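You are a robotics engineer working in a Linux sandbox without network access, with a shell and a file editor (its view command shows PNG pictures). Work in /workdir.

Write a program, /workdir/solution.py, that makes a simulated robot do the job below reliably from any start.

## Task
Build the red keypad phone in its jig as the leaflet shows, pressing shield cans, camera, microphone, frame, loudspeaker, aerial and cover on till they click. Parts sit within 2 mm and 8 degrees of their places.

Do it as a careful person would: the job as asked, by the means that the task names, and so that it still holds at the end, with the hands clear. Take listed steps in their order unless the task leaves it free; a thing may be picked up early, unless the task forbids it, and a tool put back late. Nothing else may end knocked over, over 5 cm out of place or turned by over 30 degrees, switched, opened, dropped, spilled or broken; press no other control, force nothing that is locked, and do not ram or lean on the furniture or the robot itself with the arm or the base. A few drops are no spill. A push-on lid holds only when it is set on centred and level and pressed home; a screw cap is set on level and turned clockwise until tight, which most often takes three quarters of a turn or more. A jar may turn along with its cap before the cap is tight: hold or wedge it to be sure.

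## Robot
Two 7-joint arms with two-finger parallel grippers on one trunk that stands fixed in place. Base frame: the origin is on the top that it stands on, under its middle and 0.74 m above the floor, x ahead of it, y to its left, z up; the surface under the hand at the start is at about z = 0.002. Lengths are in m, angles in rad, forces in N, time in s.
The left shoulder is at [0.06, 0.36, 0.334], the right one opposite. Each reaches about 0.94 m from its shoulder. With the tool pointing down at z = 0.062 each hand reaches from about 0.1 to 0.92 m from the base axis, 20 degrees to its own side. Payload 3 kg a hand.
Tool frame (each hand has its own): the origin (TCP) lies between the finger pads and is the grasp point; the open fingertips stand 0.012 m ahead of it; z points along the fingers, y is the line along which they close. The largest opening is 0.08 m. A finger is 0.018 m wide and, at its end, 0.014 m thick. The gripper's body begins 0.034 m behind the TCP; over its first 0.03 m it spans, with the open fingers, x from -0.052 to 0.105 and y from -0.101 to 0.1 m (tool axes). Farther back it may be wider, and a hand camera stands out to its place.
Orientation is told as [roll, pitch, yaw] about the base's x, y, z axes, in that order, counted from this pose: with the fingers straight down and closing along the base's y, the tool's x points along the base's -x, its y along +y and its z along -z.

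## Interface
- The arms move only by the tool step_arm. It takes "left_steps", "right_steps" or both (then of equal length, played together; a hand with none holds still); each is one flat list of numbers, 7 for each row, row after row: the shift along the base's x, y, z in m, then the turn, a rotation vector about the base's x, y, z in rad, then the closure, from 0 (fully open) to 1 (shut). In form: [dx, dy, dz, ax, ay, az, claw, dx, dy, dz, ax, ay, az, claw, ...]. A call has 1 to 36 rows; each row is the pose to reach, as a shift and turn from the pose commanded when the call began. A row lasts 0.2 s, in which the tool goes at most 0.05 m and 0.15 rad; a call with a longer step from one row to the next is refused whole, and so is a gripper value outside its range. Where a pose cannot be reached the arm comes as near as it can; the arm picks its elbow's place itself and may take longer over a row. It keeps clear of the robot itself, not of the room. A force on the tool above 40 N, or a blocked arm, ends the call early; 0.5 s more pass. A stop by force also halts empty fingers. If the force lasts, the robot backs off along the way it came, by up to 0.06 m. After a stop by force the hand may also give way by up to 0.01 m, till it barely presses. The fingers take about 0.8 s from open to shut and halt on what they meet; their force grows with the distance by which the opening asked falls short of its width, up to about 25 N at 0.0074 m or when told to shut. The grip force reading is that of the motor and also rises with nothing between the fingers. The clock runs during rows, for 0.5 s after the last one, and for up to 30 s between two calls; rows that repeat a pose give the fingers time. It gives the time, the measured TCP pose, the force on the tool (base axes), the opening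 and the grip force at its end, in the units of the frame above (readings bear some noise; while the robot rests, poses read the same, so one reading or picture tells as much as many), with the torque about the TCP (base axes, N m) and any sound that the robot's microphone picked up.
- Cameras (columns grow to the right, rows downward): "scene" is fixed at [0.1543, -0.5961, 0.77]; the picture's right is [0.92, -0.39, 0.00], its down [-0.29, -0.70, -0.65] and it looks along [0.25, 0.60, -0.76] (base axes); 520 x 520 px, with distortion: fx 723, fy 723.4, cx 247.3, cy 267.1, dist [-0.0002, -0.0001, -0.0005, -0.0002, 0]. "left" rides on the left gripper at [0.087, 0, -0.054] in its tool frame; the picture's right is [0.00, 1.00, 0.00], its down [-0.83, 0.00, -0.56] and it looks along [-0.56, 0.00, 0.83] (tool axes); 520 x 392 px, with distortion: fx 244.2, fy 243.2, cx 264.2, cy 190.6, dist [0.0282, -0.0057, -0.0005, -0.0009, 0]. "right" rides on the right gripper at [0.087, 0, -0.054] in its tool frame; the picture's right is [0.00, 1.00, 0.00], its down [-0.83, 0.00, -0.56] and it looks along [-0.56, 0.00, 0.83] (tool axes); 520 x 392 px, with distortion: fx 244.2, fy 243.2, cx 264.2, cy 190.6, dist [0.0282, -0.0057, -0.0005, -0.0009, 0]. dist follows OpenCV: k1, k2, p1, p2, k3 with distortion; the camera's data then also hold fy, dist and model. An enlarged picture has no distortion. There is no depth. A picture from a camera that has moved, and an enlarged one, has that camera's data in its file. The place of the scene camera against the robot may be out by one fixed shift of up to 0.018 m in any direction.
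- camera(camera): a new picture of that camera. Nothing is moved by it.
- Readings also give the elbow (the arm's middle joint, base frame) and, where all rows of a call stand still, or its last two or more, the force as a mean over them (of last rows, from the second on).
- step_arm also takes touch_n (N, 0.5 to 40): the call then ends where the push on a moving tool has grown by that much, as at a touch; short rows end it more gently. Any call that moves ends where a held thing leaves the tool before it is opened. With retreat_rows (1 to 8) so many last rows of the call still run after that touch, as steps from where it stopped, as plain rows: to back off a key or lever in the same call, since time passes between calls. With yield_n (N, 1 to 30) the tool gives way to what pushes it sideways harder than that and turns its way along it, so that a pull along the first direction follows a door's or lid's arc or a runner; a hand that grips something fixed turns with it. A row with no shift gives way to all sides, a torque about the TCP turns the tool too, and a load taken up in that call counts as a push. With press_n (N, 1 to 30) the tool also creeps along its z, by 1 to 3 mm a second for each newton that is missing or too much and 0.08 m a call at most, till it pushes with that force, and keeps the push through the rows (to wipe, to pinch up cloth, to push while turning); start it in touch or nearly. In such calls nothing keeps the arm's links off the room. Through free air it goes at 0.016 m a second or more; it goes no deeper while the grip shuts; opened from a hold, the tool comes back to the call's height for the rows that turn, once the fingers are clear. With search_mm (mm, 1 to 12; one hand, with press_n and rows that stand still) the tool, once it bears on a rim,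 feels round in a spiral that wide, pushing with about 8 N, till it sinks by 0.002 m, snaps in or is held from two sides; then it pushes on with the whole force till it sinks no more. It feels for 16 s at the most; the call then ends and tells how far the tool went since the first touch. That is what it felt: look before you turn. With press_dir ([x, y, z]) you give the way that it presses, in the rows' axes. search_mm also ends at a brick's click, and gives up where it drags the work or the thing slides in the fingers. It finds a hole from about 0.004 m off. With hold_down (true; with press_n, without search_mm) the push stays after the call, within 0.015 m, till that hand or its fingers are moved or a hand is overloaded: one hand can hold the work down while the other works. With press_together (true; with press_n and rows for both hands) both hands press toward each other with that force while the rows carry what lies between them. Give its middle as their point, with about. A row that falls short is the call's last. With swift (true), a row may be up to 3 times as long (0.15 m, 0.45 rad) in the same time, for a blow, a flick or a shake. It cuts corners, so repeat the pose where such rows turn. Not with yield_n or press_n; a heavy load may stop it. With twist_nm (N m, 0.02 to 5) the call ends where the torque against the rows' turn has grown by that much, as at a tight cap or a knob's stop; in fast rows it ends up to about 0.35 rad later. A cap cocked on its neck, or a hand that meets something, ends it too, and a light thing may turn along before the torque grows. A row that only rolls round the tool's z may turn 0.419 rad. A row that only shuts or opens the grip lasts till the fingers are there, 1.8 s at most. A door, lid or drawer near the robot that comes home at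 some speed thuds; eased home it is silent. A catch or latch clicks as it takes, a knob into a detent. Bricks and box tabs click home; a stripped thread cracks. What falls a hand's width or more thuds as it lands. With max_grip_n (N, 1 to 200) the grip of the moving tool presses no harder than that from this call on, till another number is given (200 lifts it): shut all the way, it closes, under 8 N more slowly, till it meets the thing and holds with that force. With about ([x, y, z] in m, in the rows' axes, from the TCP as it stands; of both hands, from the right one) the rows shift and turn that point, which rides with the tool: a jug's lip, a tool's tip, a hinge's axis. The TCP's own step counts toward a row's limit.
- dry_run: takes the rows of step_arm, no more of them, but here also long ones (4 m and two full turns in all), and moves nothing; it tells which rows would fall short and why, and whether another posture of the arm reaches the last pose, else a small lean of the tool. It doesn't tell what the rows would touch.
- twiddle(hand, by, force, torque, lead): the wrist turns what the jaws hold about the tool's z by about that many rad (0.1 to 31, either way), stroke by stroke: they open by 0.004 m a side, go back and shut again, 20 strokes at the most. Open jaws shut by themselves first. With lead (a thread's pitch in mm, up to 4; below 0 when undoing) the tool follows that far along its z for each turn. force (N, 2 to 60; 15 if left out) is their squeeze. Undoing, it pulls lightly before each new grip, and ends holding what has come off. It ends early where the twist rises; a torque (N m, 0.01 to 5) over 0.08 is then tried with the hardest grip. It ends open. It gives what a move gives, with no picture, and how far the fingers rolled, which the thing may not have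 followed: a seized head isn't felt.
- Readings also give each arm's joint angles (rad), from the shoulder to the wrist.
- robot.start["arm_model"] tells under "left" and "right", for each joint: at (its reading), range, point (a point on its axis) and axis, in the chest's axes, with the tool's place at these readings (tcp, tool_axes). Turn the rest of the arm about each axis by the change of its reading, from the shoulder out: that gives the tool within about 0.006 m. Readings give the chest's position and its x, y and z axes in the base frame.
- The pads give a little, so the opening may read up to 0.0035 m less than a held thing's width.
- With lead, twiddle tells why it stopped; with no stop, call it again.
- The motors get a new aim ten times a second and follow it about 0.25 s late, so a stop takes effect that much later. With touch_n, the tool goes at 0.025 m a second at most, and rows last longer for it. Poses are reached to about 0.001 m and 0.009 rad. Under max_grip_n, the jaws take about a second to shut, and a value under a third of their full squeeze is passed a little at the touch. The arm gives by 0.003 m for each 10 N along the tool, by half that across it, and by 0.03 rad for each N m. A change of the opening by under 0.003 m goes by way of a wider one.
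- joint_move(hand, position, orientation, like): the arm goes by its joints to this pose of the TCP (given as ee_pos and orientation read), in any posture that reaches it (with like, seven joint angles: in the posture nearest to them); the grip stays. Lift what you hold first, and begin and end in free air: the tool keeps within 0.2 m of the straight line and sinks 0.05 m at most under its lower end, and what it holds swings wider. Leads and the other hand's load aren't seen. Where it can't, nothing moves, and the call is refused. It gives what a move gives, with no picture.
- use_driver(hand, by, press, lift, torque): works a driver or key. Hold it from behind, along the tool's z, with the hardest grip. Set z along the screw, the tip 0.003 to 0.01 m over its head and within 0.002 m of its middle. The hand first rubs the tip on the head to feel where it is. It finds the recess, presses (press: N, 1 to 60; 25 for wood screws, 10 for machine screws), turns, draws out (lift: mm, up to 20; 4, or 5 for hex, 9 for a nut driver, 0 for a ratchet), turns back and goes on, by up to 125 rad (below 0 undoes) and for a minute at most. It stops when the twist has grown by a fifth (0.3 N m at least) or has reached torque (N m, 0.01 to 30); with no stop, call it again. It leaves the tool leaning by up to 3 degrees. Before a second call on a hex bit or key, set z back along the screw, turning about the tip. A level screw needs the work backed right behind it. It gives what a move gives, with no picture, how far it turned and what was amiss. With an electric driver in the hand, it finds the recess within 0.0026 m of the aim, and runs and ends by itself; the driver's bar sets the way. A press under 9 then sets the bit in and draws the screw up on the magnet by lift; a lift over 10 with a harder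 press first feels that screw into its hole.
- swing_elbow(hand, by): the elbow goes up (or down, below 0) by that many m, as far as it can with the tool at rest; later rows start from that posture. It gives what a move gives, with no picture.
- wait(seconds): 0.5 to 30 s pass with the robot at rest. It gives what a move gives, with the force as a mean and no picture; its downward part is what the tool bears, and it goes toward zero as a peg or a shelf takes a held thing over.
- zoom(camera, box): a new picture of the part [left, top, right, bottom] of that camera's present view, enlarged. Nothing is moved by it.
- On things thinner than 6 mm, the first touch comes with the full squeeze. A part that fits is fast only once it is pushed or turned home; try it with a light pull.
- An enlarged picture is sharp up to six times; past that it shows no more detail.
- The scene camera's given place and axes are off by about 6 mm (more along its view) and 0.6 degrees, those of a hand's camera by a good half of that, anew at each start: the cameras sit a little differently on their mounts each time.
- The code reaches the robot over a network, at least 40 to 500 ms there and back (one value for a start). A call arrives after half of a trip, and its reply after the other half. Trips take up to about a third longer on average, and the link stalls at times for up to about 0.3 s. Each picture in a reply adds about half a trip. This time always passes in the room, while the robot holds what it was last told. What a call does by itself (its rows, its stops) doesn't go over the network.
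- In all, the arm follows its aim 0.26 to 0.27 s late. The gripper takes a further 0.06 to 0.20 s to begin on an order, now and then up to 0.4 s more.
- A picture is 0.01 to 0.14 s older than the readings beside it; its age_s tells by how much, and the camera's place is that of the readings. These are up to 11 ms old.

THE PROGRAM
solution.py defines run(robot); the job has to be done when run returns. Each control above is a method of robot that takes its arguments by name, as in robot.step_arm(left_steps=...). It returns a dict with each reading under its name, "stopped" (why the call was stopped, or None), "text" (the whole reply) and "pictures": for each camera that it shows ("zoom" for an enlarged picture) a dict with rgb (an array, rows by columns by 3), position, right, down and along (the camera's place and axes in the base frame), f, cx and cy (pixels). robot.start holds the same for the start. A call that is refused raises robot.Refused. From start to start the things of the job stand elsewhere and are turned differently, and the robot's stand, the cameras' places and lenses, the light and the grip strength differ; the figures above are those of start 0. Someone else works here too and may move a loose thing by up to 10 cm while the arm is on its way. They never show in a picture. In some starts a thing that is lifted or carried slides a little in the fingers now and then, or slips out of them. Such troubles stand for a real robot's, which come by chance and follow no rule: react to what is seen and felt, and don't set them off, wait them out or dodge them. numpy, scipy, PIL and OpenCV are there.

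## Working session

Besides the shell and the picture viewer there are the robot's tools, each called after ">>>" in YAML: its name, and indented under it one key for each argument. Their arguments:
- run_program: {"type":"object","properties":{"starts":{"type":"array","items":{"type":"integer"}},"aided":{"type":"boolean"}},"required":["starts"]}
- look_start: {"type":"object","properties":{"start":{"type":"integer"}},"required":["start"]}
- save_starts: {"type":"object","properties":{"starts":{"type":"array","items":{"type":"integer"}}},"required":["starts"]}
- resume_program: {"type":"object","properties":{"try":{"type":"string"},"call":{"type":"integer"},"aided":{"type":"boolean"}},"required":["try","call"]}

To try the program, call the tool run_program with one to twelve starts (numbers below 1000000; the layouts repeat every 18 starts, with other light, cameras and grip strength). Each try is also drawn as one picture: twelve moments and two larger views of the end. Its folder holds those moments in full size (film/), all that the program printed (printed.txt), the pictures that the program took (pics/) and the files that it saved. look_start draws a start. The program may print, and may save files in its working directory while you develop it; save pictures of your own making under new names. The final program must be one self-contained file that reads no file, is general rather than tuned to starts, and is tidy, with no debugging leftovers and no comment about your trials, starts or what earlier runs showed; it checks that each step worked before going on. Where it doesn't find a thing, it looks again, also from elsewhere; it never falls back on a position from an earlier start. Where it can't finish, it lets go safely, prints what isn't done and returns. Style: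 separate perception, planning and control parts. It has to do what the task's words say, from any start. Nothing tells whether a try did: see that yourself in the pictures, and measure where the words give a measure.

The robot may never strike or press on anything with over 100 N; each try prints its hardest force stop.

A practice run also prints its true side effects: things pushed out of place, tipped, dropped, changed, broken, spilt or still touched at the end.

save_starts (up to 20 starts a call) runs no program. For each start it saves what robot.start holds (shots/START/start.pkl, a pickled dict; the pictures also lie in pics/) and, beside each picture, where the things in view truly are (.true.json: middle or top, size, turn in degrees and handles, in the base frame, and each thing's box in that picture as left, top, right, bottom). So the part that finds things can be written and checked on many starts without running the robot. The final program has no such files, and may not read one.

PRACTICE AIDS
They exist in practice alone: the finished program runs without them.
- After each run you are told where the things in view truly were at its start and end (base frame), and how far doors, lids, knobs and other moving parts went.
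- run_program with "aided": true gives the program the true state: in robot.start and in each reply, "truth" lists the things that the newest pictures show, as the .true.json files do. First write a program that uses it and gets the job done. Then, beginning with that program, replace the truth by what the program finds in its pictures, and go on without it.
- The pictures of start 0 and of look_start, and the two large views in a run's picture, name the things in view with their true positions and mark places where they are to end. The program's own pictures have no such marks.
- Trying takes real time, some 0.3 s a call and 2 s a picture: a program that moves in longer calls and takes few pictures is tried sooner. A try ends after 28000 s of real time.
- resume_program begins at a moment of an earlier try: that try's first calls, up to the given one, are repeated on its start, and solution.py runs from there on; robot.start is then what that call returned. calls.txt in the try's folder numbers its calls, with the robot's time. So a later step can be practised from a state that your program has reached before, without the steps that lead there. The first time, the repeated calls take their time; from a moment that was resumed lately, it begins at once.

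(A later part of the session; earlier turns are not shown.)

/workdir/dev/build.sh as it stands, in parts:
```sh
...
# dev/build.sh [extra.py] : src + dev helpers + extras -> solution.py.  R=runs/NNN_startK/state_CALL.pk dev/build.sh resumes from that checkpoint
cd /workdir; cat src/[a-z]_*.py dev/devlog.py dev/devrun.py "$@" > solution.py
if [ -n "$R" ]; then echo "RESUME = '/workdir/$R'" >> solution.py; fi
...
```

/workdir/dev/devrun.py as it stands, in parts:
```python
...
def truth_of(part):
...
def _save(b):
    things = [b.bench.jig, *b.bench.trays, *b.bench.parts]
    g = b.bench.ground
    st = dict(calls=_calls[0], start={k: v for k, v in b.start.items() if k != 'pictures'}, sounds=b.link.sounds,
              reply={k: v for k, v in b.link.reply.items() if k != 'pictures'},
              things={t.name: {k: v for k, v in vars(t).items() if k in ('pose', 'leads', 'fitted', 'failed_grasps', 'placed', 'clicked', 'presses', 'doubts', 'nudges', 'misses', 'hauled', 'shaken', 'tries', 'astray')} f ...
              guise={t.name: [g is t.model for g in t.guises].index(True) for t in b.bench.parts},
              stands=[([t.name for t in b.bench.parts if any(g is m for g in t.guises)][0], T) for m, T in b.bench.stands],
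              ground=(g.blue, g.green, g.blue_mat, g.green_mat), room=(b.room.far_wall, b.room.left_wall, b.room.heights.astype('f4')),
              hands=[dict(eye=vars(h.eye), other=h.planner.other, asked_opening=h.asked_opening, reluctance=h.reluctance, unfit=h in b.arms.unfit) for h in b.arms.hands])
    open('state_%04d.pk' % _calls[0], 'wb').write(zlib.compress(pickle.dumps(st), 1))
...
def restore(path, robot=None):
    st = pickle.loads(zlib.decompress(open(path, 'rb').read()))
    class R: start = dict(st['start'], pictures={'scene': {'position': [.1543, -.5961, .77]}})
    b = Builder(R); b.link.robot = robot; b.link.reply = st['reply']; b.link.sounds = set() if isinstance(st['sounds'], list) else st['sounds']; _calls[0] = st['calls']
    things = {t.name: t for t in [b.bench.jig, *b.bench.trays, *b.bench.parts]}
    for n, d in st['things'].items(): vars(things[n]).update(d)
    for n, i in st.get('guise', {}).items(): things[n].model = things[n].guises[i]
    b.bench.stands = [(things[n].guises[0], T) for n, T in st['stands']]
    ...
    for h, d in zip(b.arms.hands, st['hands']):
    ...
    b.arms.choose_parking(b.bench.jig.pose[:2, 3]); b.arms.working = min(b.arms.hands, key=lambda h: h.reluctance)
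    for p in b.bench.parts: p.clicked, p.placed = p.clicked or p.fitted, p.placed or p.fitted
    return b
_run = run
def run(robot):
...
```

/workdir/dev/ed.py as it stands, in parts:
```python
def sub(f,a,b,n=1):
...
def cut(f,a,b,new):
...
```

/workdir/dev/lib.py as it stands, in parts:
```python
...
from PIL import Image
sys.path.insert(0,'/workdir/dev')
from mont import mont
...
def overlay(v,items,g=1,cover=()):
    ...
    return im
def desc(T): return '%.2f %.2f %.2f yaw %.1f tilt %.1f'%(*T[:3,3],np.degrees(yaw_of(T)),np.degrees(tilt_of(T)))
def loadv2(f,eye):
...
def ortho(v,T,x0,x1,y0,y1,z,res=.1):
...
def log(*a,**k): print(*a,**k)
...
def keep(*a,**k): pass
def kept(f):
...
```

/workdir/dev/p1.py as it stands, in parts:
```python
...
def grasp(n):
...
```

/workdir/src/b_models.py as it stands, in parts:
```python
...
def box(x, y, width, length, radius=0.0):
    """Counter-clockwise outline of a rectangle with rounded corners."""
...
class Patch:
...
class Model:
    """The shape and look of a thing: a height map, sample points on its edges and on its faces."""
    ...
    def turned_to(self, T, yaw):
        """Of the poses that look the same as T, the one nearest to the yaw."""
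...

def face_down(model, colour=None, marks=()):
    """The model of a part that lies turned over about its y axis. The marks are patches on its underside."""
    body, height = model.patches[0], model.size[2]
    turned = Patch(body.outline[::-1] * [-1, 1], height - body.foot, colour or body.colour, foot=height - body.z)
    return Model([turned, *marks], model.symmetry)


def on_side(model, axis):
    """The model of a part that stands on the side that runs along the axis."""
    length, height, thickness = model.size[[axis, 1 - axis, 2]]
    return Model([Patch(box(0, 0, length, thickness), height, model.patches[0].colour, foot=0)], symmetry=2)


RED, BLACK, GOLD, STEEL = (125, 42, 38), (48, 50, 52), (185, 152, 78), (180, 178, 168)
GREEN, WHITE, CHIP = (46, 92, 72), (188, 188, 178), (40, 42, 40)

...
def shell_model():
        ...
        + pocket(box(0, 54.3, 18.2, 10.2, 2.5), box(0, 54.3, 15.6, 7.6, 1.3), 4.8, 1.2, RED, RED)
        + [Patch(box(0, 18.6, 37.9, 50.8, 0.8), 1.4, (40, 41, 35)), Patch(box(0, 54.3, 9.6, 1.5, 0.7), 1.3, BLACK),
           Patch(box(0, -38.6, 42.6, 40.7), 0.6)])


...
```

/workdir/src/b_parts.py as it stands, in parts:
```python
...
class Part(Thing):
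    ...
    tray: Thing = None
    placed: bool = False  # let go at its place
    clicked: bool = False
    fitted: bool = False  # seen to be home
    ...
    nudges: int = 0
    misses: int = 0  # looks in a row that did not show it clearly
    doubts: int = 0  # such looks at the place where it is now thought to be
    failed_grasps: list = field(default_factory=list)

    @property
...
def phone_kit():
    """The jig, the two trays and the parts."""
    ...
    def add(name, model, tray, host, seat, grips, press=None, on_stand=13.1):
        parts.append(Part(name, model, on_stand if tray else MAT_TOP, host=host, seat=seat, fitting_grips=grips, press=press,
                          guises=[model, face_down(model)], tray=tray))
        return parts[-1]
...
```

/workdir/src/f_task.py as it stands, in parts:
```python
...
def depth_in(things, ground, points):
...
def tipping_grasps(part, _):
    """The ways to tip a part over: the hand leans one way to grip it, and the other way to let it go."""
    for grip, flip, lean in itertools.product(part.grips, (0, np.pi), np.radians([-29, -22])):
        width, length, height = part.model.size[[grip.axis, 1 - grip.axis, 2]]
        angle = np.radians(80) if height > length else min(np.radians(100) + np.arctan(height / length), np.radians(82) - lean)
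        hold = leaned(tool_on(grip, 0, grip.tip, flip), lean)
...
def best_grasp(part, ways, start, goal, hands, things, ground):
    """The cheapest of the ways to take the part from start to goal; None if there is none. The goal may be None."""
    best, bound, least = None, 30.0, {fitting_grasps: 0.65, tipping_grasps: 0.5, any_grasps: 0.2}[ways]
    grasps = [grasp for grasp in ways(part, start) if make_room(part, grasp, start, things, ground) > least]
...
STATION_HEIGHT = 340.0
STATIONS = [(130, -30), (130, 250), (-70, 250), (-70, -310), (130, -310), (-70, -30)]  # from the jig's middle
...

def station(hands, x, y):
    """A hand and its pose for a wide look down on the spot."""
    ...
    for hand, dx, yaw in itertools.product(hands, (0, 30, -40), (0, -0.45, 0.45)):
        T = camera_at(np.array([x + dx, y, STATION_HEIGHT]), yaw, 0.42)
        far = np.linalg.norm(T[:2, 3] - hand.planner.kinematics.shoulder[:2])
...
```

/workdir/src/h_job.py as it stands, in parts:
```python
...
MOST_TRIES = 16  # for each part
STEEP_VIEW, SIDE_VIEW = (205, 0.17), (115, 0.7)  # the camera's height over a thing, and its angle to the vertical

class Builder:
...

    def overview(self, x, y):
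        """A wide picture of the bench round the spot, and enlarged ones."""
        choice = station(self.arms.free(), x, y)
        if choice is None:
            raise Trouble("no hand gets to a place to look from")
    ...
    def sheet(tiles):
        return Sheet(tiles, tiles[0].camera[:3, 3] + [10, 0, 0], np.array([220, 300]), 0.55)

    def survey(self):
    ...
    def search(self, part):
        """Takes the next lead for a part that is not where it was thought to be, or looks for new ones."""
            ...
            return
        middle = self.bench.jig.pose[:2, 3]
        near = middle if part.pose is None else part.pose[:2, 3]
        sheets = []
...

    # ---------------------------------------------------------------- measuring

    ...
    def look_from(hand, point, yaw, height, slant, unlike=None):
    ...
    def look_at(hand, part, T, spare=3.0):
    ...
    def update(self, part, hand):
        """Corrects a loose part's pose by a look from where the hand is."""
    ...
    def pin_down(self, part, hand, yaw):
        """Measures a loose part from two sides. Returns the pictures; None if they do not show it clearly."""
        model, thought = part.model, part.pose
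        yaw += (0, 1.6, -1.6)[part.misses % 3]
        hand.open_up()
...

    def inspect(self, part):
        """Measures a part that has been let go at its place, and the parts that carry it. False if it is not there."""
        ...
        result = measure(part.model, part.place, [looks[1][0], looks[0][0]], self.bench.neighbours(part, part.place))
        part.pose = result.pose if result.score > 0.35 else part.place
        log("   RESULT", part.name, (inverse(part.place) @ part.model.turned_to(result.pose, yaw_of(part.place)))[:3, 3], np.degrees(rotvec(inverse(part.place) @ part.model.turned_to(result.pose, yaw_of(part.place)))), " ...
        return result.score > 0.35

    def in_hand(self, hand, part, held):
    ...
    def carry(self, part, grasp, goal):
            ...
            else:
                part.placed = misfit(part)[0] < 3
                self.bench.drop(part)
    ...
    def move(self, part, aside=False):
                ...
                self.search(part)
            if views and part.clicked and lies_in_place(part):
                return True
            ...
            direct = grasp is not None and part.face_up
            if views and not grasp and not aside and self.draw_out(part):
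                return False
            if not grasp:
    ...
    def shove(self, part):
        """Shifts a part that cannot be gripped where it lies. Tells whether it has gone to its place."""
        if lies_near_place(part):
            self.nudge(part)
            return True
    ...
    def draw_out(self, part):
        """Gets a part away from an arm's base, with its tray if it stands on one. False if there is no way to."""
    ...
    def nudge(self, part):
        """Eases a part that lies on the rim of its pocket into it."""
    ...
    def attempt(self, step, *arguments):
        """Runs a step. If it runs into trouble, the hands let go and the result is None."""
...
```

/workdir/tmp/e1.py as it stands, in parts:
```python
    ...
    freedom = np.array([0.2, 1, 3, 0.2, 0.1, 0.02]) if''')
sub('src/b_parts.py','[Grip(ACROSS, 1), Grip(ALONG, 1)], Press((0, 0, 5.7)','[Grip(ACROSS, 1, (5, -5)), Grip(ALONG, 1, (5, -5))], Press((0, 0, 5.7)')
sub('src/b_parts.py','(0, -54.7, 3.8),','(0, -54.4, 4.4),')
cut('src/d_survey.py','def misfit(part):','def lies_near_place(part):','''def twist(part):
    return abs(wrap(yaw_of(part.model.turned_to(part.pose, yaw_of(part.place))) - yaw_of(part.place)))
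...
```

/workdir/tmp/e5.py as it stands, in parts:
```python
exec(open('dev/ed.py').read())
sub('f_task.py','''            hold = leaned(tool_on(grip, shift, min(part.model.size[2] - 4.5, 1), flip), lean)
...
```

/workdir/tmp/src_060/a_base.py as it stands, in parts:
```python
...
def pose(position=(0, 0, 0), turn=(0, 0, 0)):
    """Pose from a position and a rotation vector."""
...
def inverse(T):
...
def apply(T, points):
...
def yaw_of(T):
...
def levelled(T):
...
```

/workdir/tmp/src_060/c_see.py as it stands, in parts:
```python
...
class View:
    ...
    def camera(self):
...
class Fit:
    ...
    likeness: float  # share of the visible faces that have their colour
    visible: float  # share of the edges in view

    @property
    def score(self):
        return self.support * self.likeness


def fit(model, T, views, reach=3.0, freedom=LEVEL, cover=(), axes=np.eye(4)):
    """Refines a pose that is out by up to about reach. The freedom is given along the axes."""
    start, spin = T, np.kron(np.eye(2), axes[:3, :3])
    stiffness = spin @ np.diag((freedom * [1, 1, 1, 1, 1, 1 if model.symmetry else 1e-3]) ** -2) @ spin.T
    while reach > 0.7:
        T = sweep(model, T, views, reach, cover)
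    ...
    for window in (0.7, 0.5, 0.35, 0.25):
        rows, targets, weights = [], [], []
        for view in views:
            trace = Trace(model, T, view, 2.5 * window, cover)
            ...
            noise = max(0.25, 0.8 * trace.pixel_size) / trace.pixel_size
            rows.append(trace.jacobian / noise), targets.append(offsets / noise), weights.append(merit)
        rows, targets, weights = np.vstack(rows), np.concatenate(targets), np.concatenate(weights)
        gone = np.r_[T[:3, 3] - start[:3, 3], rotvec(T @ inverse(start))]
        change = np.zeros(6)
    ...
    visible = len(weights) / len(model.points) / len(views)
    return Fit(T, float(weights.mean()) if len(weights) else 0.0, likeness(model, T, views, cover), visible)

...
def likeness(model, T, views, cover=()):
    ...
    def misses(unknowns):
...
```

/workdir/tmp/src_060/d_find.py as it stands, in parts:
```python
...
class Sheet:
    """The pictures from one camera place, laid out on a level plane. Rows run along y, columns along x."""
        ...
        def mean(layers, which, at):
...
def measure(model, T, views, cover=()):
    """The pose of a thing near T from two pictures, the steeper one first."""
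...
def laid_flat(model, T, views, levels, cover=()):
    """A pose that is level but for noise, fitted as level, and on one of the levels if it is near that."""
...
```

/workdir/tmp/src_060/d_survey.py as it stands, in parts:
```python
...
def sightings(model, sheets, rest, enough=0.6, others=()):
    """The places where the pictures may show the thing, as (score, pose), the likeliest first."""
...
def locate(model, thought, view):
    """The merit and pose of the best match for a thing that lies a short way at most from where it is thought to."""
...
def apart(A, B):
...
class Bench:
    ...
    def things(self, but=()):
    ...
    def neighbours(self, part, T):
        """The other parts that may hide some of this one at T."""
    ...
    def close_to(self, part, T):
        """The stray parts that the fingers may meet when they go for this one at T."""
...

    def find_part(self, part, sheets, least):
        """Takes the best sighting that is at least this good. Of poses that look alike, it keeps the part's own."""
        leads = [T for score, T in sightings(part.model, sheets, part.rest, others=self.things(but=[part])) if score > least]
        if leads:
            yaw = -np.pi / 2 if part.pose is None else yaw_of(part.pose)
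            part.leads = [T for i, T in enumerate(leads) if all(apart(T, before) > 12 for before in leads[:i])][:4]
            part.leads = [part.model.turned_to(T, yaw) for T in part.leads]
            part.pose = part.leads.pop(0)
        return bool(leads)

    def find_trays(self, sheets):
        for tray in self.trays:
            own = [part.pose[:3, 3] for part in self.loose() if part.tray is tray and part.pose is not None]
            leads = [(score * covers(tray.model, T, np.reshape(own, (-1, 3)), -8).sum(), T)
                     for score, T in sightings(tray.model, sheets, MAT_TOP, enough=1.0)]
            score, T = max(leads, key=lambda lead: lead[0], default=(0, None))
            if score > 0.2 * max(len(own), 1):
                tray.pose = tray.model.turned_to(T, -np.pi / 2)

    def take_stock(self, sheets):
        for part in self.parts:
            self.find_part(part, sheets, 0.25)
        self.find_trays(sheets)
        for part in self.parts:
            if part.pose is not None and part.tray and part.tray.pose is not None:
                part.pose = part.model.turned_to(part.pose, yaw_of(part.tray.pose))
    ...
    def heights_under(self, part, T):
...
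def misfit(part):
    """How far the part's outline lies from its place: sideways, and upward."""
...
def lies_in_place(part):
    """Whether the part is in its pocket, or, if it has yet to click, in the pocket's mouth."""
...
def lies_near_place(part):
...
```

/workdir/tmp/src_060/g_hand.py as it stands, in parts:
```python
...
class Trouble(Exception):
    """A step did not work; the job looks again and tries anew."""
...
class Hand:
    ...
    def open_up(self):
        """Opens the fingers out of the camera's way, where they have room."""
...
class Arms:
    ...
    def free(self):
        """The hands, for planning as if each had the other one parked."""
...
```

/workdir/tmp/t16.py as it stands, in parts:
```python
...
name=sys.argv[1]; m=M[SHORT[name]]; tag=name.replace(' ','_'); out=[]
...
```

View /workdir/tmp/a.png

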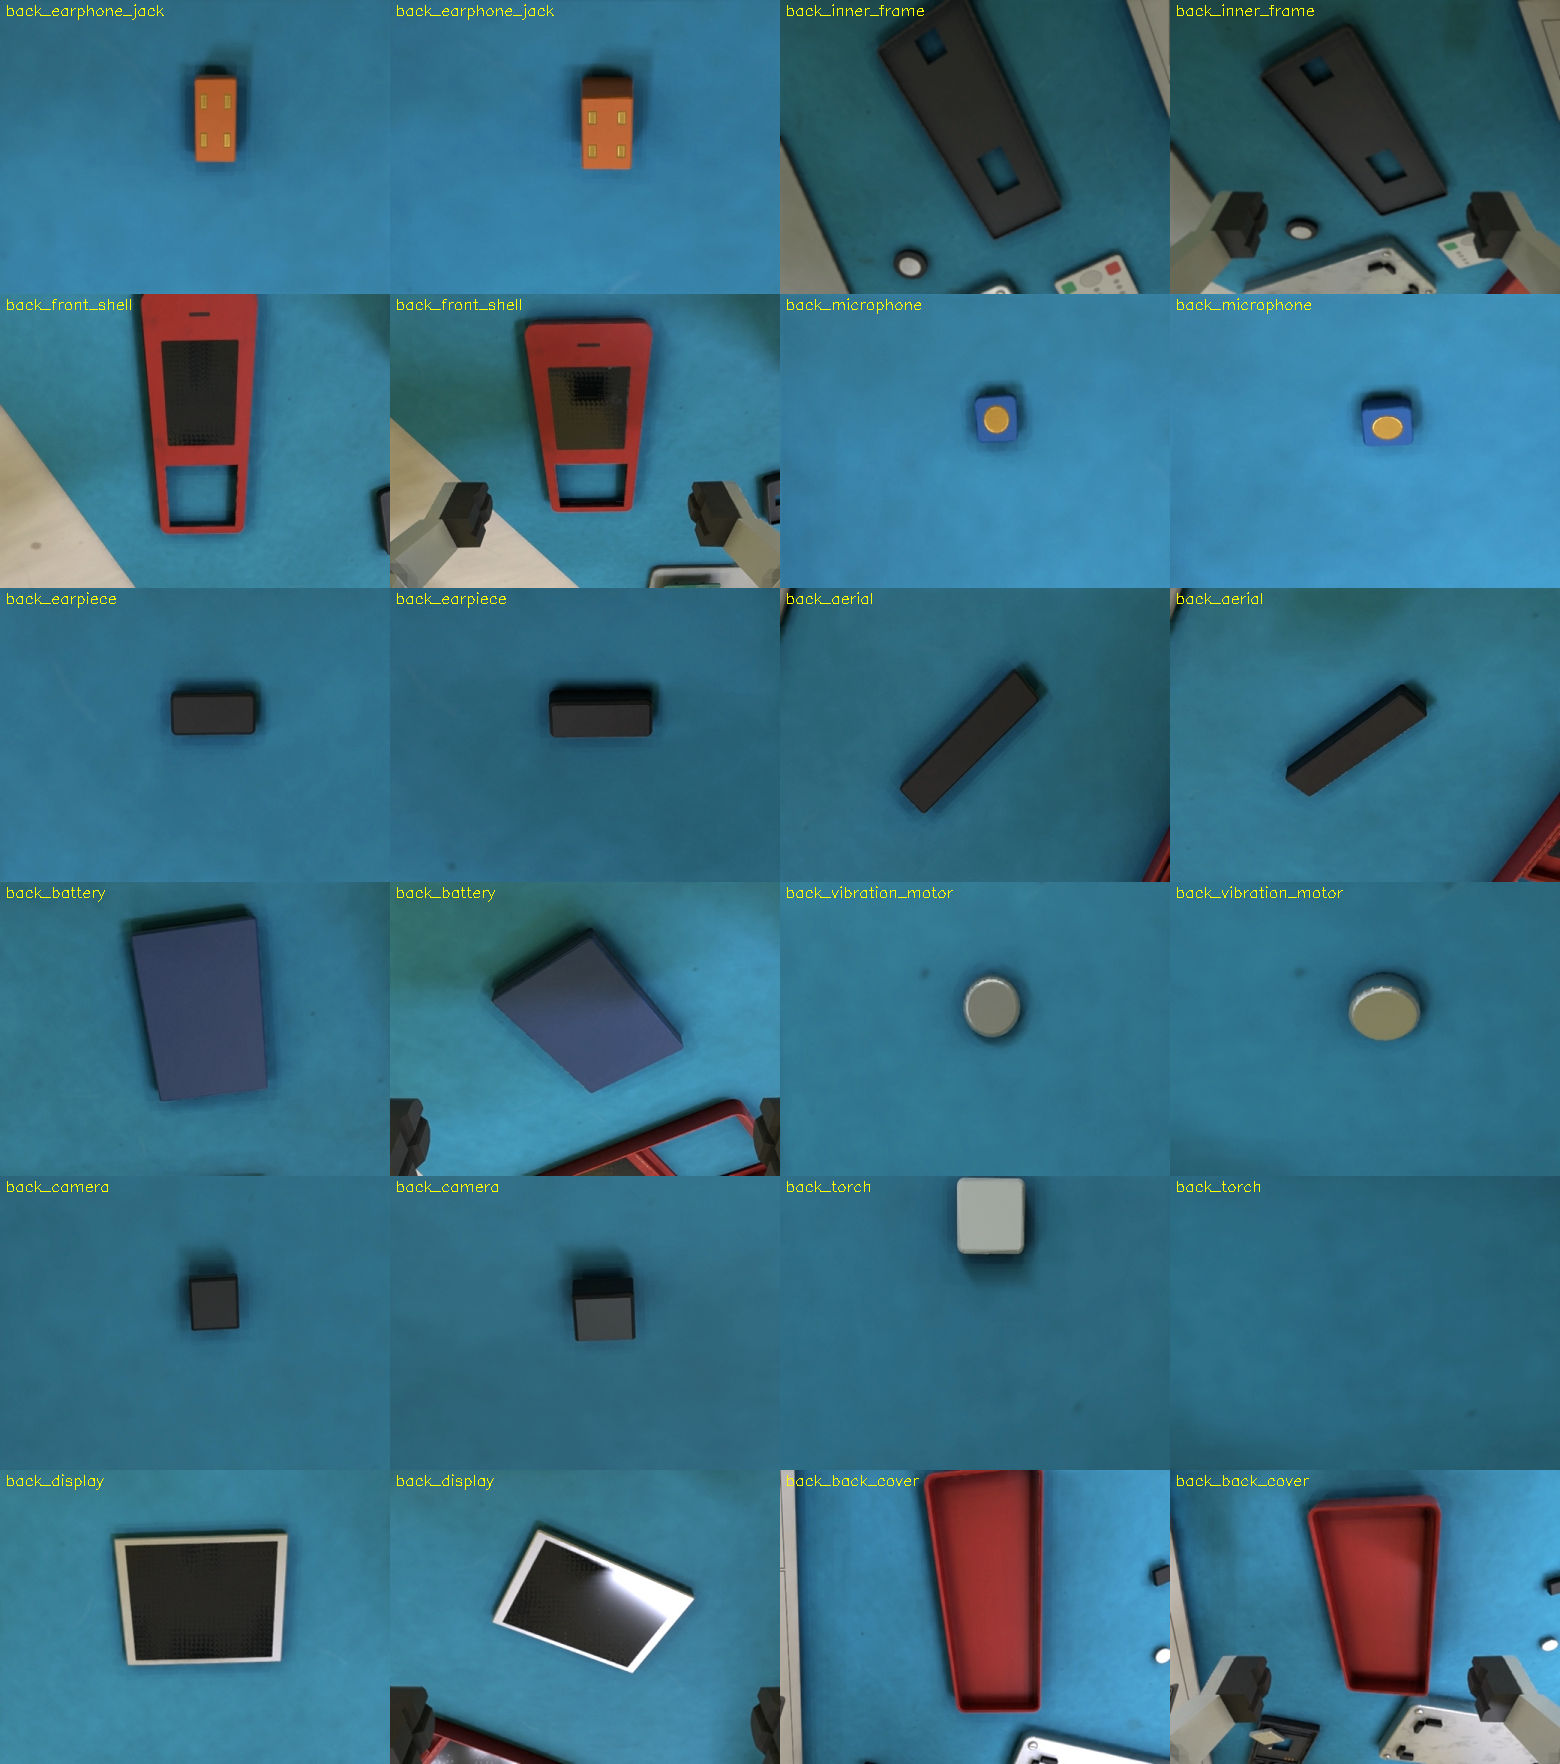

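```bash
cd /workdir && python - <<'E'
exec(open('dev/ed.py').read())
# models: every builder gets its underside in one table
sub('src/b_models.py','''def face_down(model, colour=None, marks=()):
    """The model of a part that lies turned over about its y axis. The marks are patches on its underside."""
    body, height = model.patches[0], model.size[2]
    turned = Patch(body.outline[::-1] * [-1, 1], height - body.foot, colour or body.colour, foot=height - body.z)
    return Model([turned, *marks], model.symmetry)
''','''def face_down(model, underside=()):
    """The model of a part that lies turned over about its y axis, with the patches that its underside bears."""
    body, height = model.patches[0], model.size[2]
    turned = Patch(body.outline[::-1] * [-1, 1], height - body.foot, body.colour, foot=height - body.z)
    return Model([turned, *underside], model.symmetry)
''')
s=open('src/b_models.py').read().rstrip('\n')
s+='''


UNDERSIDES = {  # where they are not plain
    "front shell": [Patch(box(0, 18.6, 37.9, 50.8, 0.8), 7, GLASS), Patch(box(0, 54.3, 9.6, 1.5, 0.7), 7, BLACK),
                    Patch(box(0, -38.6, 42.6, 40.7), 6.9)],
    "display": [Patch(box(0, 0, 39, 53), 3.25, GLASS)],
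    "small shield can": [Patch(box(0, 0, 13.6, 11.6, 0.6), 0.8, STEEL, lip=2.6)],
    "large shield can": [Patch(box(0, 0, 22.6, 18.6, 0.6), 0.8, STEEL, lip=2.6)],
    "inner frame": [Patch(box(0, 0, 47.4, 121.6, 2), 3.8, BLACK, lip=6.3), Patch(box(0, 50, 12, 12), 3.8),
                    Patch(box(0, -22, 16, 26.1), 3.8)],
    "back cover": [Patch(box(0, 0, 50.8, 124.8, 3), 2.2, RED, lip=11.4)],
}


'''
open('src/b_models.py','w').write(s)
sub('src/b_models.py','GREEN, WHITE, CHIP = (46, 92, 72), (188, 188, 178), (40, 42, 40)','GREEN, WHITE, CHIP, GLASS = (46, 92, 72), (188, 188, 178), (40, 42, 40), (40, 41, 35)')
sub('src/b_models.py','1.4, (40, 41, 35))','1.4, GLASS)')
sub('src/b_models.py','''def on_side(model, axis):
    """The model of a part that stands on the side that runs along the axis."""
    length, height, thickness = model.size[[axis, 1 - axis, 2]]
    return Model([Patch(box(0, 0, length, thickness), height, model.patches[0].colour, foot=0)], symmetry=2)
''','''def on_sides(model):
    """The models of a part that stands on one of its sides, where it is thick enough for that."""
    body, (width, length, _) = model.patches[0], model.size
    sides = {(width, length), (length, width)} if model.symmetry else ()
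    return [Model([Patch(box(0, 0, along, body.z), height, body.colour, foot=0)], symmetry=2)
            for along, height in sorted(sides) if body.z > 0.14 * height]
''')
sub('src/b_parts.py','guises=[model, face_down(model)]','guises=[model, face_down(model, UNDERSIDES.get(name, ())), *on_sides(model)]')
# marks
sub('src/c_see.py','''    visible: float  # share of the edges in view

    @property
    def score(self):
        return self.support * self.likeness
''','''    visible: float  # share of the edges in view
    marks: float  # share of the visible edges between colours that the pictures show

    @property
    def score(self):
        return self.support * self.likeness

    @property
    def evidence(self):
        """For telling a part's sides apart: a plain side fits any outline, so it is the marks that decide."""
        return self.score * (0.5 + self.marks)
''')
sub('src/c_see.py','''        rows, targets, weights = [], [], []
''','''        rows, targets, weights, marks = [], [], [], []
''')
sub('src/c_see.py','''weights.append(merit)
        rows, targets''','''weights.append(merit)
            marks += list(merit[model.contrasts[trace.index].any(1)])
        rows, targets''')
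sub('src/c_see.py','''    return Fit(T, float(weights.mean()) if len(weights) else 0.0, likeness(model, T, views, cover), visible)''','''    support = float(weights.mean()) if len(weights) else 0.0
    return Fit(T, support, likeness(model, T, views, cover), visible, float(np.mean(marks)) if marks else 0.35)''')
sub('src/f_task.py','''np.radians([-29, -22])''','''np.radians([-29, -22, -8])''')
sub('src/f_task.py','''np.radians(82) - lean)''','''np.radians(90) - lean)''')
sub('src/f_task.py','''{fitting_grasps: 0.65, tipping_grasps: 0.5, any_grasps: 0.2}[ways]''','''0.65 if ways is fitting_grasps else 0.2''')
E
grep -n "Fit(" src/*.py; dev/build.sh; sed -n 1,14p dev/lib.py; cat > tmp/t23.py <<'E'
import sys; sys.path.insert(0,'/workdir/dev')
from lib import *
import glob,time
P={p.name.replace(' ','_'):p for p in phone_kit()[2]}
for f in sys.argv[1:]:
    d=kept(f); name=f.split('/')[-1][4:-4].split('_',1)[1]; p=P[name]; t=time.time()
    T=d.get('result',d['T']); T=levelled(T); out=[]
    for g in p.guises:
        merit,L=locate(g,T,d['views'][0]); r=measure(g,L,d['views'][:2])
        out.append('%.2f|s%.2f l%.2f m%.2f E%.2f d%.0f'%(merit,r.support,r.likeness,r.marks,r.evidence,apart(r.pose,T)))
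    print('%-24s'%f.split('/')[-1][4:-4],'  '.join(out),'%.0fs'%(time.time()-t),flush=True)
E
python tmp/t23.py $(ls runs/061_start*/*_back_*.pkl | grep -v "found\|held\|torch") $(ls runs/060_start37/*found_small*)
```

```text
src/c_see.py:217:    return Fit(T, support, likeness(model, T, views, cover), visible, float(np.mean(marks)) if marks else 0.35)
import glob,pickle,sys,time
for f in sorted(glob.glob('/workdir/src/[a-z]_*.py')): exec(compile(open(f).read(),f,'exec'))
from PIL import Image
sys.path.insert(0,'/workdir/dev')
from mont import mont
np.set_printoptions(suppress=True,linewidth=170,precision=2)
D=np.radians
def eye0():
    e=Eye(); e.mount=NOMINAL_MOUNT@pose((.78,.56,-4.66),np.array([-1.54,-3.38,2.88])/1000); return e
def loadview(f,eye,bias=(-1.04,-.63,-.15,1.08e-3,.69e-3,-.21e-3)):
    p=pickle.load(open(f,'rb')); C=np.eye(4); C[:3,:3]=Rotation.from_matrix(np.array([p['right'],p['down'],p['along']]).T).as_matrix(); C[:3,3]=np.array(p['position'])*1000
    b=np.array(bias); C[:3,:3]=pose(turn=-b[3:])[:3,:3]@C[:3,:3]; C[:3,3]-=b[:3]
    v=View(p,eye,C@inverse(NOMINAL_MOUNT),1000*p.get('width',.08)); v.name=f.split('/')[-1]; return v
def rgb(v,g=1): return (255*(np.clip(np.exp(v.image)-20,0,255)/255)**(1/g)).astype('u1')
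back_earphone_jack       0.80|s0.91 l1.00 m0.89 E1.27 d0  0.89|s0.92 l0.99 m0.35 E0.78 d0  0.45|s0.60 l0.99 m0.35 E0.51 d6  0.50|s0.66 l0.94 m0.35 E0.53 d2 1s
back_inner_frame         0.31|s0.39 l0.99 m0.04 E0.21 d0  0.55|s0.65 l1.00 m0.35 E0.55 d1 2s
back_front_shell         0.30|s0.39 l0.97 m0.89 E0.53 d1  0.69|s0.90 l0.98 m0.90 E1.24 d1 2s
back_microphone          0.72|s0.83 l0.99 m0.95 E1.20 d1  0.29|s0.79 l0.61 m0.35 E0.41 d1  0.24|s0.62 l0.86 m0.35 E0.45 d3 1s
back_earpiece            0.05|s0.50 l0.39 m0.12 E0.12 d0  0.77|s0.80 l1.00 m0.35 E0.67 d0  0.30|s0.52 l1.00 m0.35 E0.44 d7  0.21|s0.55 l1.00 m0.35 E0.46 d1 3s
back_aerial              0.11|s0.34 l0.74 m0.05 E0.14 d8  0.74|s0.87 l0.99 m0.35 E0.73 d8  0.26|s0.61 l0.92 m0.35 E0.48 d6 1s
back_battery             0.22|s0.58 l0.88 m0.29 E0.40 d0  0.66|s0.84 l0.96 m0.35 E0.69 d1  0.14|s0.61 l0.86 m0.35 E0.44 d40 2s
back_vibration_motor     0.07|s0.58 l0.51 m0.07 E0.17 d0  0.78|s0.89 l0.92 m0.35 E0.69 d0 1s
back_camera              0.18|s0.53 l0.86 m0.01 E0.23 d0  0.85|s0.81 l1.00 m0.35 E0.69 d0  0.40|s0.61 l1.00 m0.35 E0.52 d2 2s
back_display             0.01|s0.51 l0.46 m0.12 E0.15 d1  0.63|s0.70 l0.90 m0.55 E0.67 d1 1s
back_back_cover          0.25|s0.54 l0.92 m0.04 E0.27 d7  0.60|s0.72 l0.99 m0.35 E0.60 d7  0.20|s0.49 l0.98 m0.35 E0.41 d31 2s
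found_small_shield_can   0.83|s0.90 l1.00 m0.97 E1.33 d0  0.46|s0.57 l0.98 m0.35 E0.47 d0  0.34|s0.73 l0.99 m0.35 E0.61 d8  0.36|s0.83 l1.00 m0.35 E0.71 d7 3s
found_small_shield_can   0.39|s0.62 l0.99 m0.08 E0.35 d0  0.62|s0.69 l0.99 m0.35 E0.58 d0  0.35|s0.55 l0.97 m0.35 E0.45 d5  0.28|s0.59 l0.95 m0.35 E0.48 d16 3s
found_small_shield_can   0.37|s0.61 l0.98 m0.05 E0.33 d0  0.62|s0.66 l0.99 m0.35 E0.56 d0  0.18|s0.70 l0.90 m0.35 E0.53 d5  0.14|s0.64 l0.98 m0.35 E0.53 d5 3s
found_small_shield_can   0.35|s0.60 l0.99 m0.07 E0.34 d0  0.63|s0.69 l1.00 m0.35 E0.59 d0  0.48|s0.67 l0.89 m0.35 E0.51 d26  0.51|s0.74 l0.89 m0.35 E0.56 d19 3s
```

```bash
cd /workdir && sed -i 's/body.z > 0.14 \* height/body.z > 0.28 * height/' src/b_models.py && cat > tmp/t24.py <<'E'
import sys; sys.path.insert(0,'/workdir/dev')
from lib import *
P={p.name.replace(' ','_'):p for p in phone_kit()[2]}
ims=[]
for f in sys.argv[1:]:
    f,*gi=f.split(':'); d=kept(f); name=f.split('/')[-1][4:-4].split('_',1)[1]; g=P[name].guises[int(gi[0]) if gi else 1]
    T=levelled(d.get('result',d['T'])); merit,L=locate(g,T,d['views'][0]); r=measure(g,L,d['views'][:2]); print(name,desc(r.pose),'%.2f %.2f %.2f'%(r.support,r.likeness,r.marks))
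    for v in d['views'][:2]: ims.append(overlay(v,[(g,r.pose)]))
    w,l=g.size[:2]/2+2; res=max(2*w/520,2*l/392); im,_=ortho(d['views'][0],r.pose,-260*res,260*res,-196*res,196*res,g.patches[0].z,res); print('  mm/px %.3f'%res)
    ims.append(cv2.resize(np.uint8(np.clip(np.exp(im)-20,0,255)),(520,392)))
cv2.imwrite('/workdir/tmp/a.png',np.vstack([np.hstack(ims[i:i+3]) for i in range(0,len(ims),3)])[...,::-1])
E
python tmp/t24.py $(ls runs/060_start37/*found_small* | sed -n 2p) runs/061_start9/024_back_display.pkl runs/061_start9/028_back_back_cover.pkl
```

```text
small_shield_can 358.78 -55.33 2.00 yaw -94.1 tilt 0.9 0.69 0.99 0.35
  mm/px 0.043
display 624.79 318.49 1.73 yaw -168.8 tilt 0.2 0.70 0.90 0.55
  mm/px 0.161
back_cover 443.36 -101.43 3.08 yaw 20.4 tilt 2.8 0.72 0.99 0.35
  mm/px 0.337
```

View /workdir/tmp/a.png

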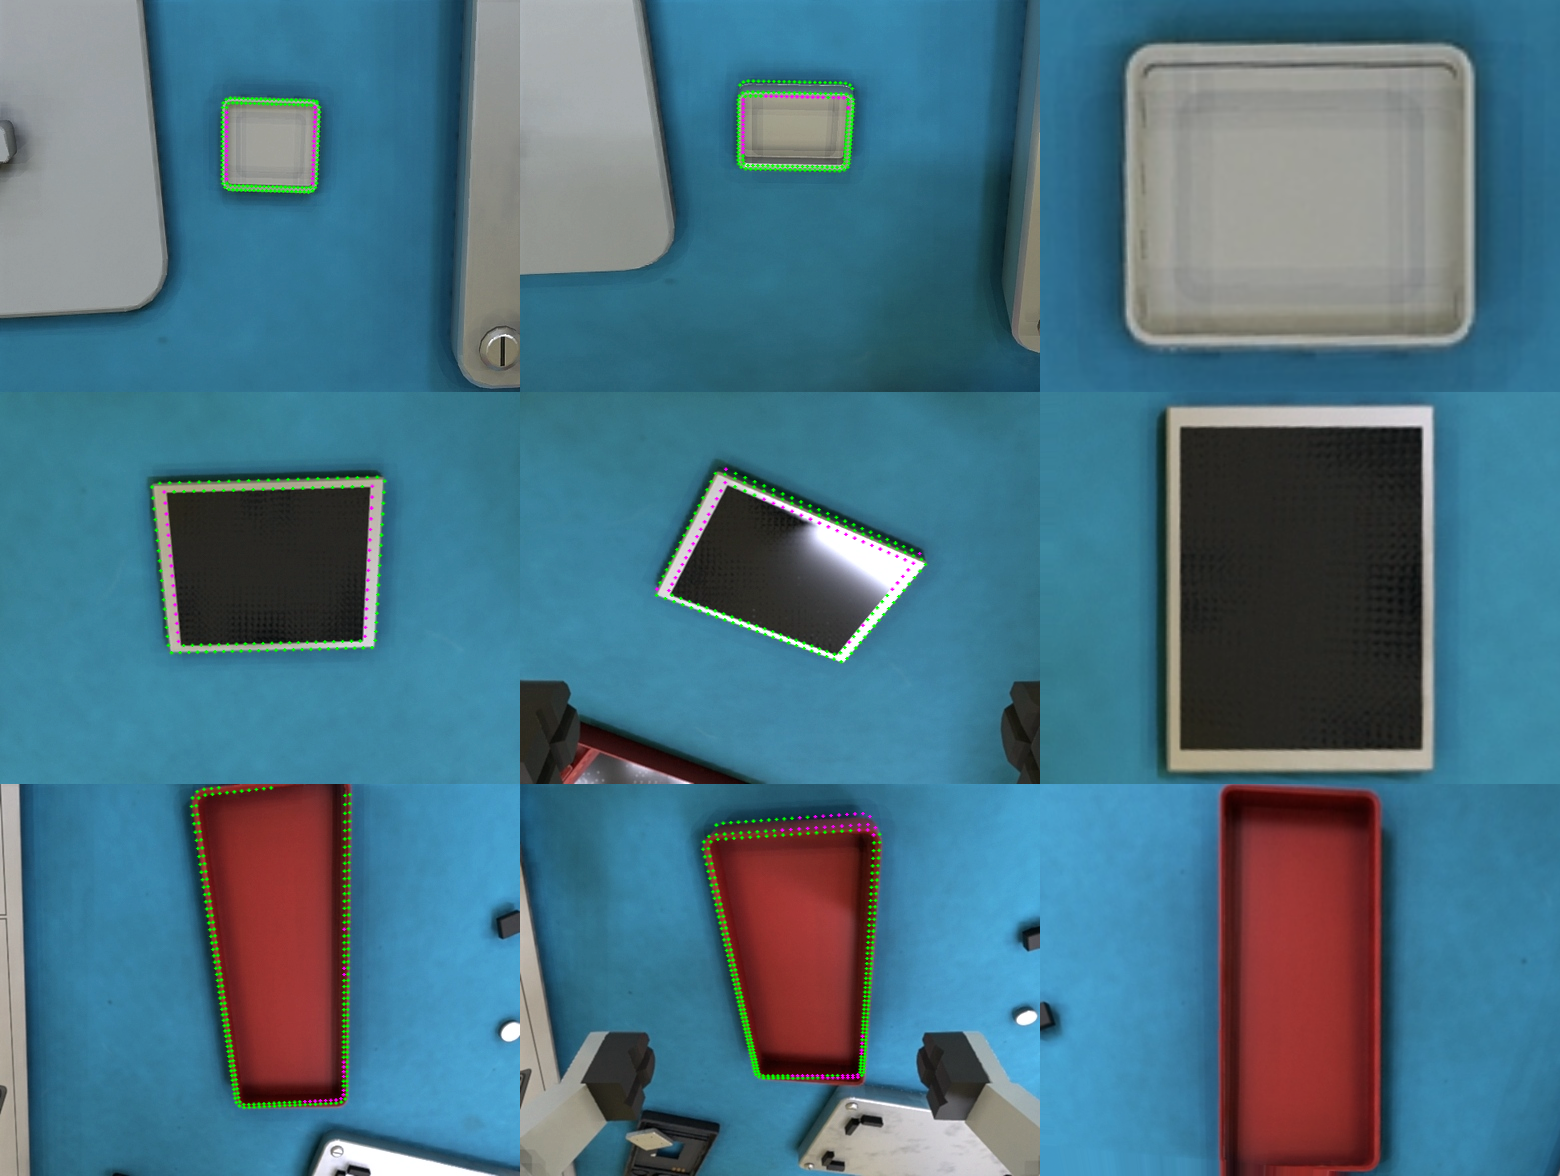

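```bash
cd /workdir && python - <<'E'
exec(open('dev/ed.py').read())
sub('src/b_models.py','''    "display": [Patch(box(0, 0, 39, 53), 3.25, GLASS)],
    "small shield can": [Patch(box(0, 0, 13.6, 11.6, 0.6), 0.8, STEEL, lip=2.6)],
    "large shield can": [Patch(box(0, 0, 22.6, 18.6, 0.6), 0.8, STEEL, lip=2.6)],
''','''    "display": [Patch(box(0, 0, 39, 51.8), 3.25, GLASS)],
''')
sub('src/b_models.py','''    "back cover": [Patch(box(0, 0, 50.8, 124.8, 3), 2.2, RED, lip=11.4)],
''','')
sub('src/b_parts.py','''    placed: bool = False  # let go at its place
''','''    handled: bool = False
    placed: bool = False  # let go at its place
''')
sub('src/b_parts.py','''    misses: int = 0  # looks in a row that did not show it clearly
    doubts: int = 0  # such looks at the place where it is now thought to be
''','''    misses: list = field(default_factory=list)  # where it was last looked for and not seen clearly
    doubts: int = 0  # such looks at the place where it is now thought to be
''')
sub('src/b_parts.py','''    @property
    def grips(self):''','''    @property
    def likely_guises(self):
        return self.guises if self.handled or len(self.misses) > 3 else [self.model]

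    @property
    def grips(self):''')
cut('src/d_survey.py','''    def find_part(self, part, sheets, least):''','''    def find_trays(self, sheets):''','''    def find_part(self, part, sheets, least):
        """Takes the best sighting that is at least this good, and tells how good it is. Places that have failed count less."""
        leads = [(score / 2 ** sum(apart(T, miss) < 12 for miss in part.misses), T) for model in part.likely_guises
                 for score, T in sightings(model, sheets, part.rest, others=self.things(but=[part])) if score > least]
        if not leads:
            return 0.0
        scores, poses = zip(*sorted(leads, key=lambda lead: -lead[0]))
        yaw = -np.pi / 2 if part.pose is None else yaw_of(part.pose)
        poses = [T for i, T in enumerate(poses) if all(apart(T, before) > 12 for before in poses[:i])]
        part.pose, *part.leads = [part.model.turned_to(T, yaw) for T in poses[:4]]
        return scores[0]

    def guise_at(self, part, T, views):
        """The model that suits the part as it lies near T, and its pose. A plain one has to stand out from known things."""
        def rated(model):
            merit, there = locate(model, T, views[0])
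            result = measure(model, there, views, self.neighbours(part, T))
            middle = apply(result.pose, [(0, 0, model.size[2] / 2)])
            sunk = model is not part.guises[0] and depth_in(self.things(but=[part]), self.ground, middle) > 0.5
            log("    guise", part.guises.index(model), "%.2f" % merit, "sup %.2f like %.2f marks %.2f E %.2f" % (result.support, result.likeness, result.marks, np.sqrt(merit) * result.evidence), desc(result.pose), "sunk" * bool(sunk))
            return np.sqrt(merit) * result.evidence * (not sunk), model, there

        return max(map(rated, part.likely_guises), key=lambda rating: rating[0])[1:]

''')
sub('src/f_task.py','''def station(hands, x, y):''','''def station(hands, x, y, height):''')
sub('src/f_task.py','''np.array([x + dx, y, STATION_HEIGHT])''','''np.array([x + dx, y, height])''')
sub('src/h_job.py','''    def overview(self, x, y):
        """A wide picture of the bench round the spot, and enlarged ones."""
        choice = station(self.arms.free(), x, y)
''','''    def overview(self, x, y, height=STATION_HEIGHT):
        """A wide picture of the bench round the spot, and enlarged ones."""
        choice = station(self.arms.free(), x, y, height)
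''')
sub('src/h_job.py','''        return Sheet(tiles, tiles[0].camera[:3, 3] + [10, 0, 0], np.array([220, 300]), 0.55)
''','''        eye = tiles[0].camera[:3, 3]
        return Sheet(tiles, eye + [10, 0, 0], np.array([0.65, 0.88]) * eye[2], eye[2] / 620)
''')
cut('src/h_job.py','''        middle = self.bench.jig.pose[:2, 3]
        near =''','''    # ---------------------------------------------------------------- measuring''','''        middle, last = self.bench.jig.pose[:2, 3], part.pose
        near = middle if last is None else last[:2, 3]
        spots = sorted(middle + np.array(STATIONS), key=lambda spot: np.linalg.norm(spot - near))
        sheets = []
        for spot in [(*near, CLOSE_LOOK)] * (last is not None) + spots:
            look = self.attempt(self.overview, *spot)
            if look:
                sheets.insert(0, self.sheet(look[1]))
                if self.bench.find_part(part, sheets[:1], 0.5) > 0.5:
                    return
        if not self.bench.find_part(part, sheets, 0.2):
            raise Trouble(f"the {part.name} is not to be seen")

''')
sub('src/h_job.py','''STEEP_VIEW, SIDE_VIEW =''','''CLOSE_LOOK = 190.0  # the camera's height when it first searches round the place where a part was lost
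STEEP_VIEW, SIDE_VIEW =''')
cut('src/h_job.py','''        model, thought = part.model, part.pose
        yaw +=''','''    def inspect(self, part):''','''        thought = part.pose
        yaw += (0, 1.6, -1.6)[len(part.misses) % 3]
        hand.open_up()
        self.look_from(hand, thought[:3, 3], yaw, STEEP_VIEW[0], max(STEEP_VIEW[1], part.model.radius / 260))
        views = [self.look_at(hand, part, thought, 14)]
        merit, T = max((locate(model, thought, views[0]) for model in part.likely_guises), key=lambda lead: lead[0])
        log("   steep %.2f" % merit, desc(inverse(thought) @ T))
        keep("steep_" + part.name, views[:merit < 0.3], T=thought)
        score = 0.0
        if merit > 0.12:
            if apart(T, thought) > 10:
                views = [self.look_at(hand, part, T, 14)]
            for other in self.bench.close_to(part, T):
                self.update(other, hand)
            self.look_from(hand, T[:3, 3], yaw, *SIDE_VIEW, unlike=views[0])
            views.append(self.look_at(hand, part, T, 10))
            model, T = self.bench.guise_at(part, T, views) if len(part.likely_guises) > 1 else (part.model, T)
            cover = self.bench.neighbours(part, T)
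            result = measure(model, T, views, cover)
            score = result.score
            log("   found", "guise %d" % part.guises.index(model), desc(result.pose), "sup %.2f like %.2f" % (result.support, result.likeness), "|", truth_of(part))
            keep("found_" + part.name, views, T=T, result=result.pose)
            if score > 0.6 - 0.07 * part.doubts:
                part.model = model
                levels = part.rest, np.median(self.bench.heights_under(part, result.pose))
                part.pose = model.turned_to(laid_flat(model, result.pose, views, levels, cover), yaw_of(thought))
                part.misses, part.doubts, part.leads = [], 0, []
                return views
        part.misses.append(thought)
        part.doubts = (part.doubts + 1) % 3 if score > 0.25 + 0.15 * part.doubts else 0
        if not part.doubts:
            self.search(part)
        return None

''')
sub('src/h_job.py','''        part.pose = result.pose if result.score > 0.35 else part.place
''','''        seen = result.score > 0.35 and result.marks > 0.2
        part.pose = result.pose if seen else part.place
''')
sub('src/h_job.py','''        return result.score > 0.35
''','''        return seen
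''')
sub('src/h_job.py','''"sup %.2f like %.2f" % (result.support, result.likeness), "|", truth_of(part))
        return seen''','''"sup %.2f like %.2f marks %.2f" % (result.support, result.likeness, result.marks), "|", truth_of(part))
        return seen''')
sub('src/h_job.py','''            if views and not grasp and not aside and self.draw_out(part):
''','''            part.handled |= bool(views) and (not grasp or grasp.hand.eye in seen_by)
            if views and not grasp and not aside and self.draw_out(part):
''')
sub('src/h_job.py','''            if views and part.clicked and lies_in_place(part):''','''            if views and part.face_up and part.clicked and lies_in_place(part):''')
sub('src/h_job.py','''        if lies_near_place(part):
            self.nudge(part)''','''        if part.face_up and lies_near_place(part):
            self.nudge(part)''')
sub('src/h_job.py','''part.placed = misfit(part)[0] < 3''','''part.placed = part.face_up and misfit(part)[0] < 3''')
sub('dev/devrun.py',"'astray'","'handled'")
sub('dev/devrun.py',"""    for n, i in st.get""","""    for p in b.bench.parts:
        if isinstance(p.misses, int): p.misses = []; p.handled = p.tries > 1
    for n, i in st.get""")
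E
cat > tmp/t25.py <<'E'
# face-up pictures: margin of the top guise
import sys; sys.path.insert(0,'/workdir/dev')
from lib import *
import collections
P={p.name.replace(' ','_'):p for p in phone_kit()[2]}
R=collections.defaultdict(list)
for f in sys.argv[1:]:
    d=kept(f); name=f.split('/')[-1][4:-4].split('_',1)[1]; p=P[name]; T=d['T']; E=[]
    for g in p.guises:
        merit,L=locate(g,T,d['views'][0]); r=measure(g,L,d['views'][:2]); E.append(np.sqrt(merit)*r.evidence)
    R[name].append(E[0]/max(E[1:]))
    if R[name][-1]<1.2: print(f,np.round(E,2),flush=True)
for k,v in R.items(): print('%-18s'%k,np.round(sorted(v)[:8],2))
E
dev/build.sh; time python tmp/t25.py runs/060_start{36,38,41,42,45}/*_found_* 2>&1 | tail -40
```

```text
runs/060_start36/065_found_SIM_card.pkl [0.62 0.53]
runs/060_start38/063_found_SIM_card.pkl [0.67 0.58]
runs/060_start38/067_found_torch.pkl [0.5  0.47 0.24 0.26]
runs/060_start41/003_found_front_shell.pkl [0.77 0.65]
runs/060_start41/066_found_torch.pkl [0.59 0.51 0.35 0.28]
runs/060_start42/065_found_SIM_card.pkl [0.55 0.47]
runs/060_start42/082_found_back_cover.pkl [0.58 0.61]
runs/060_start45/003_found_front_shell.pkl [0.82 0.71]
runs/060_start45/065_found_SIM_card.pkl [0.49 0.43]
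front_shell        [1.16 1.18 1.2  1.3  1.54 1.74]
earpiece           [3.11 3.27 3.34 3.47 3.84]
display            [ 9.09 10.31 12.64 15.1  32.61]
keypad             [2.25 2.34 2.34 2.42 2.63]
circuit_board      [2.42 2.53 2.84 2.91 4.06]
small_shield_can   [1.65 1.73 1.73 1.76 1.77 1.87]
large_shield_can   [1.53 1.55 1.63 1.64 1.72 2.24]
microphone         [3.38 3.54 3.64 3.75 4.1 ]
camera             [1.34 1.47 1.5  1.52 1.55]
inner_frame        [1.42 1.45 1.56 1.56 1.57 1.87]
aerial             [2.31 2.8  2.93 3.33 3.77 4.34]
vibration_motor    [6.39 6.42 6.69 6.89 7.6 ]
loudspeaker        [2.95 3.15 3.42 3.54 3.82]
SIM_card           [1.13 1.15 1.16 1.17 1.21]
torch              [1.06 1.14 1.68 1.75 1.76]
earphone_jack      [1.21 1.42 1.45 1.57 1.64]
battery            [1.98 2.18 2.33 2.39 2.72]
back_cover         [0.95 1.43 1.46 1.52 1.73]
real	1m1.814s
user	1m49.653s
sys	0m0.566s
```

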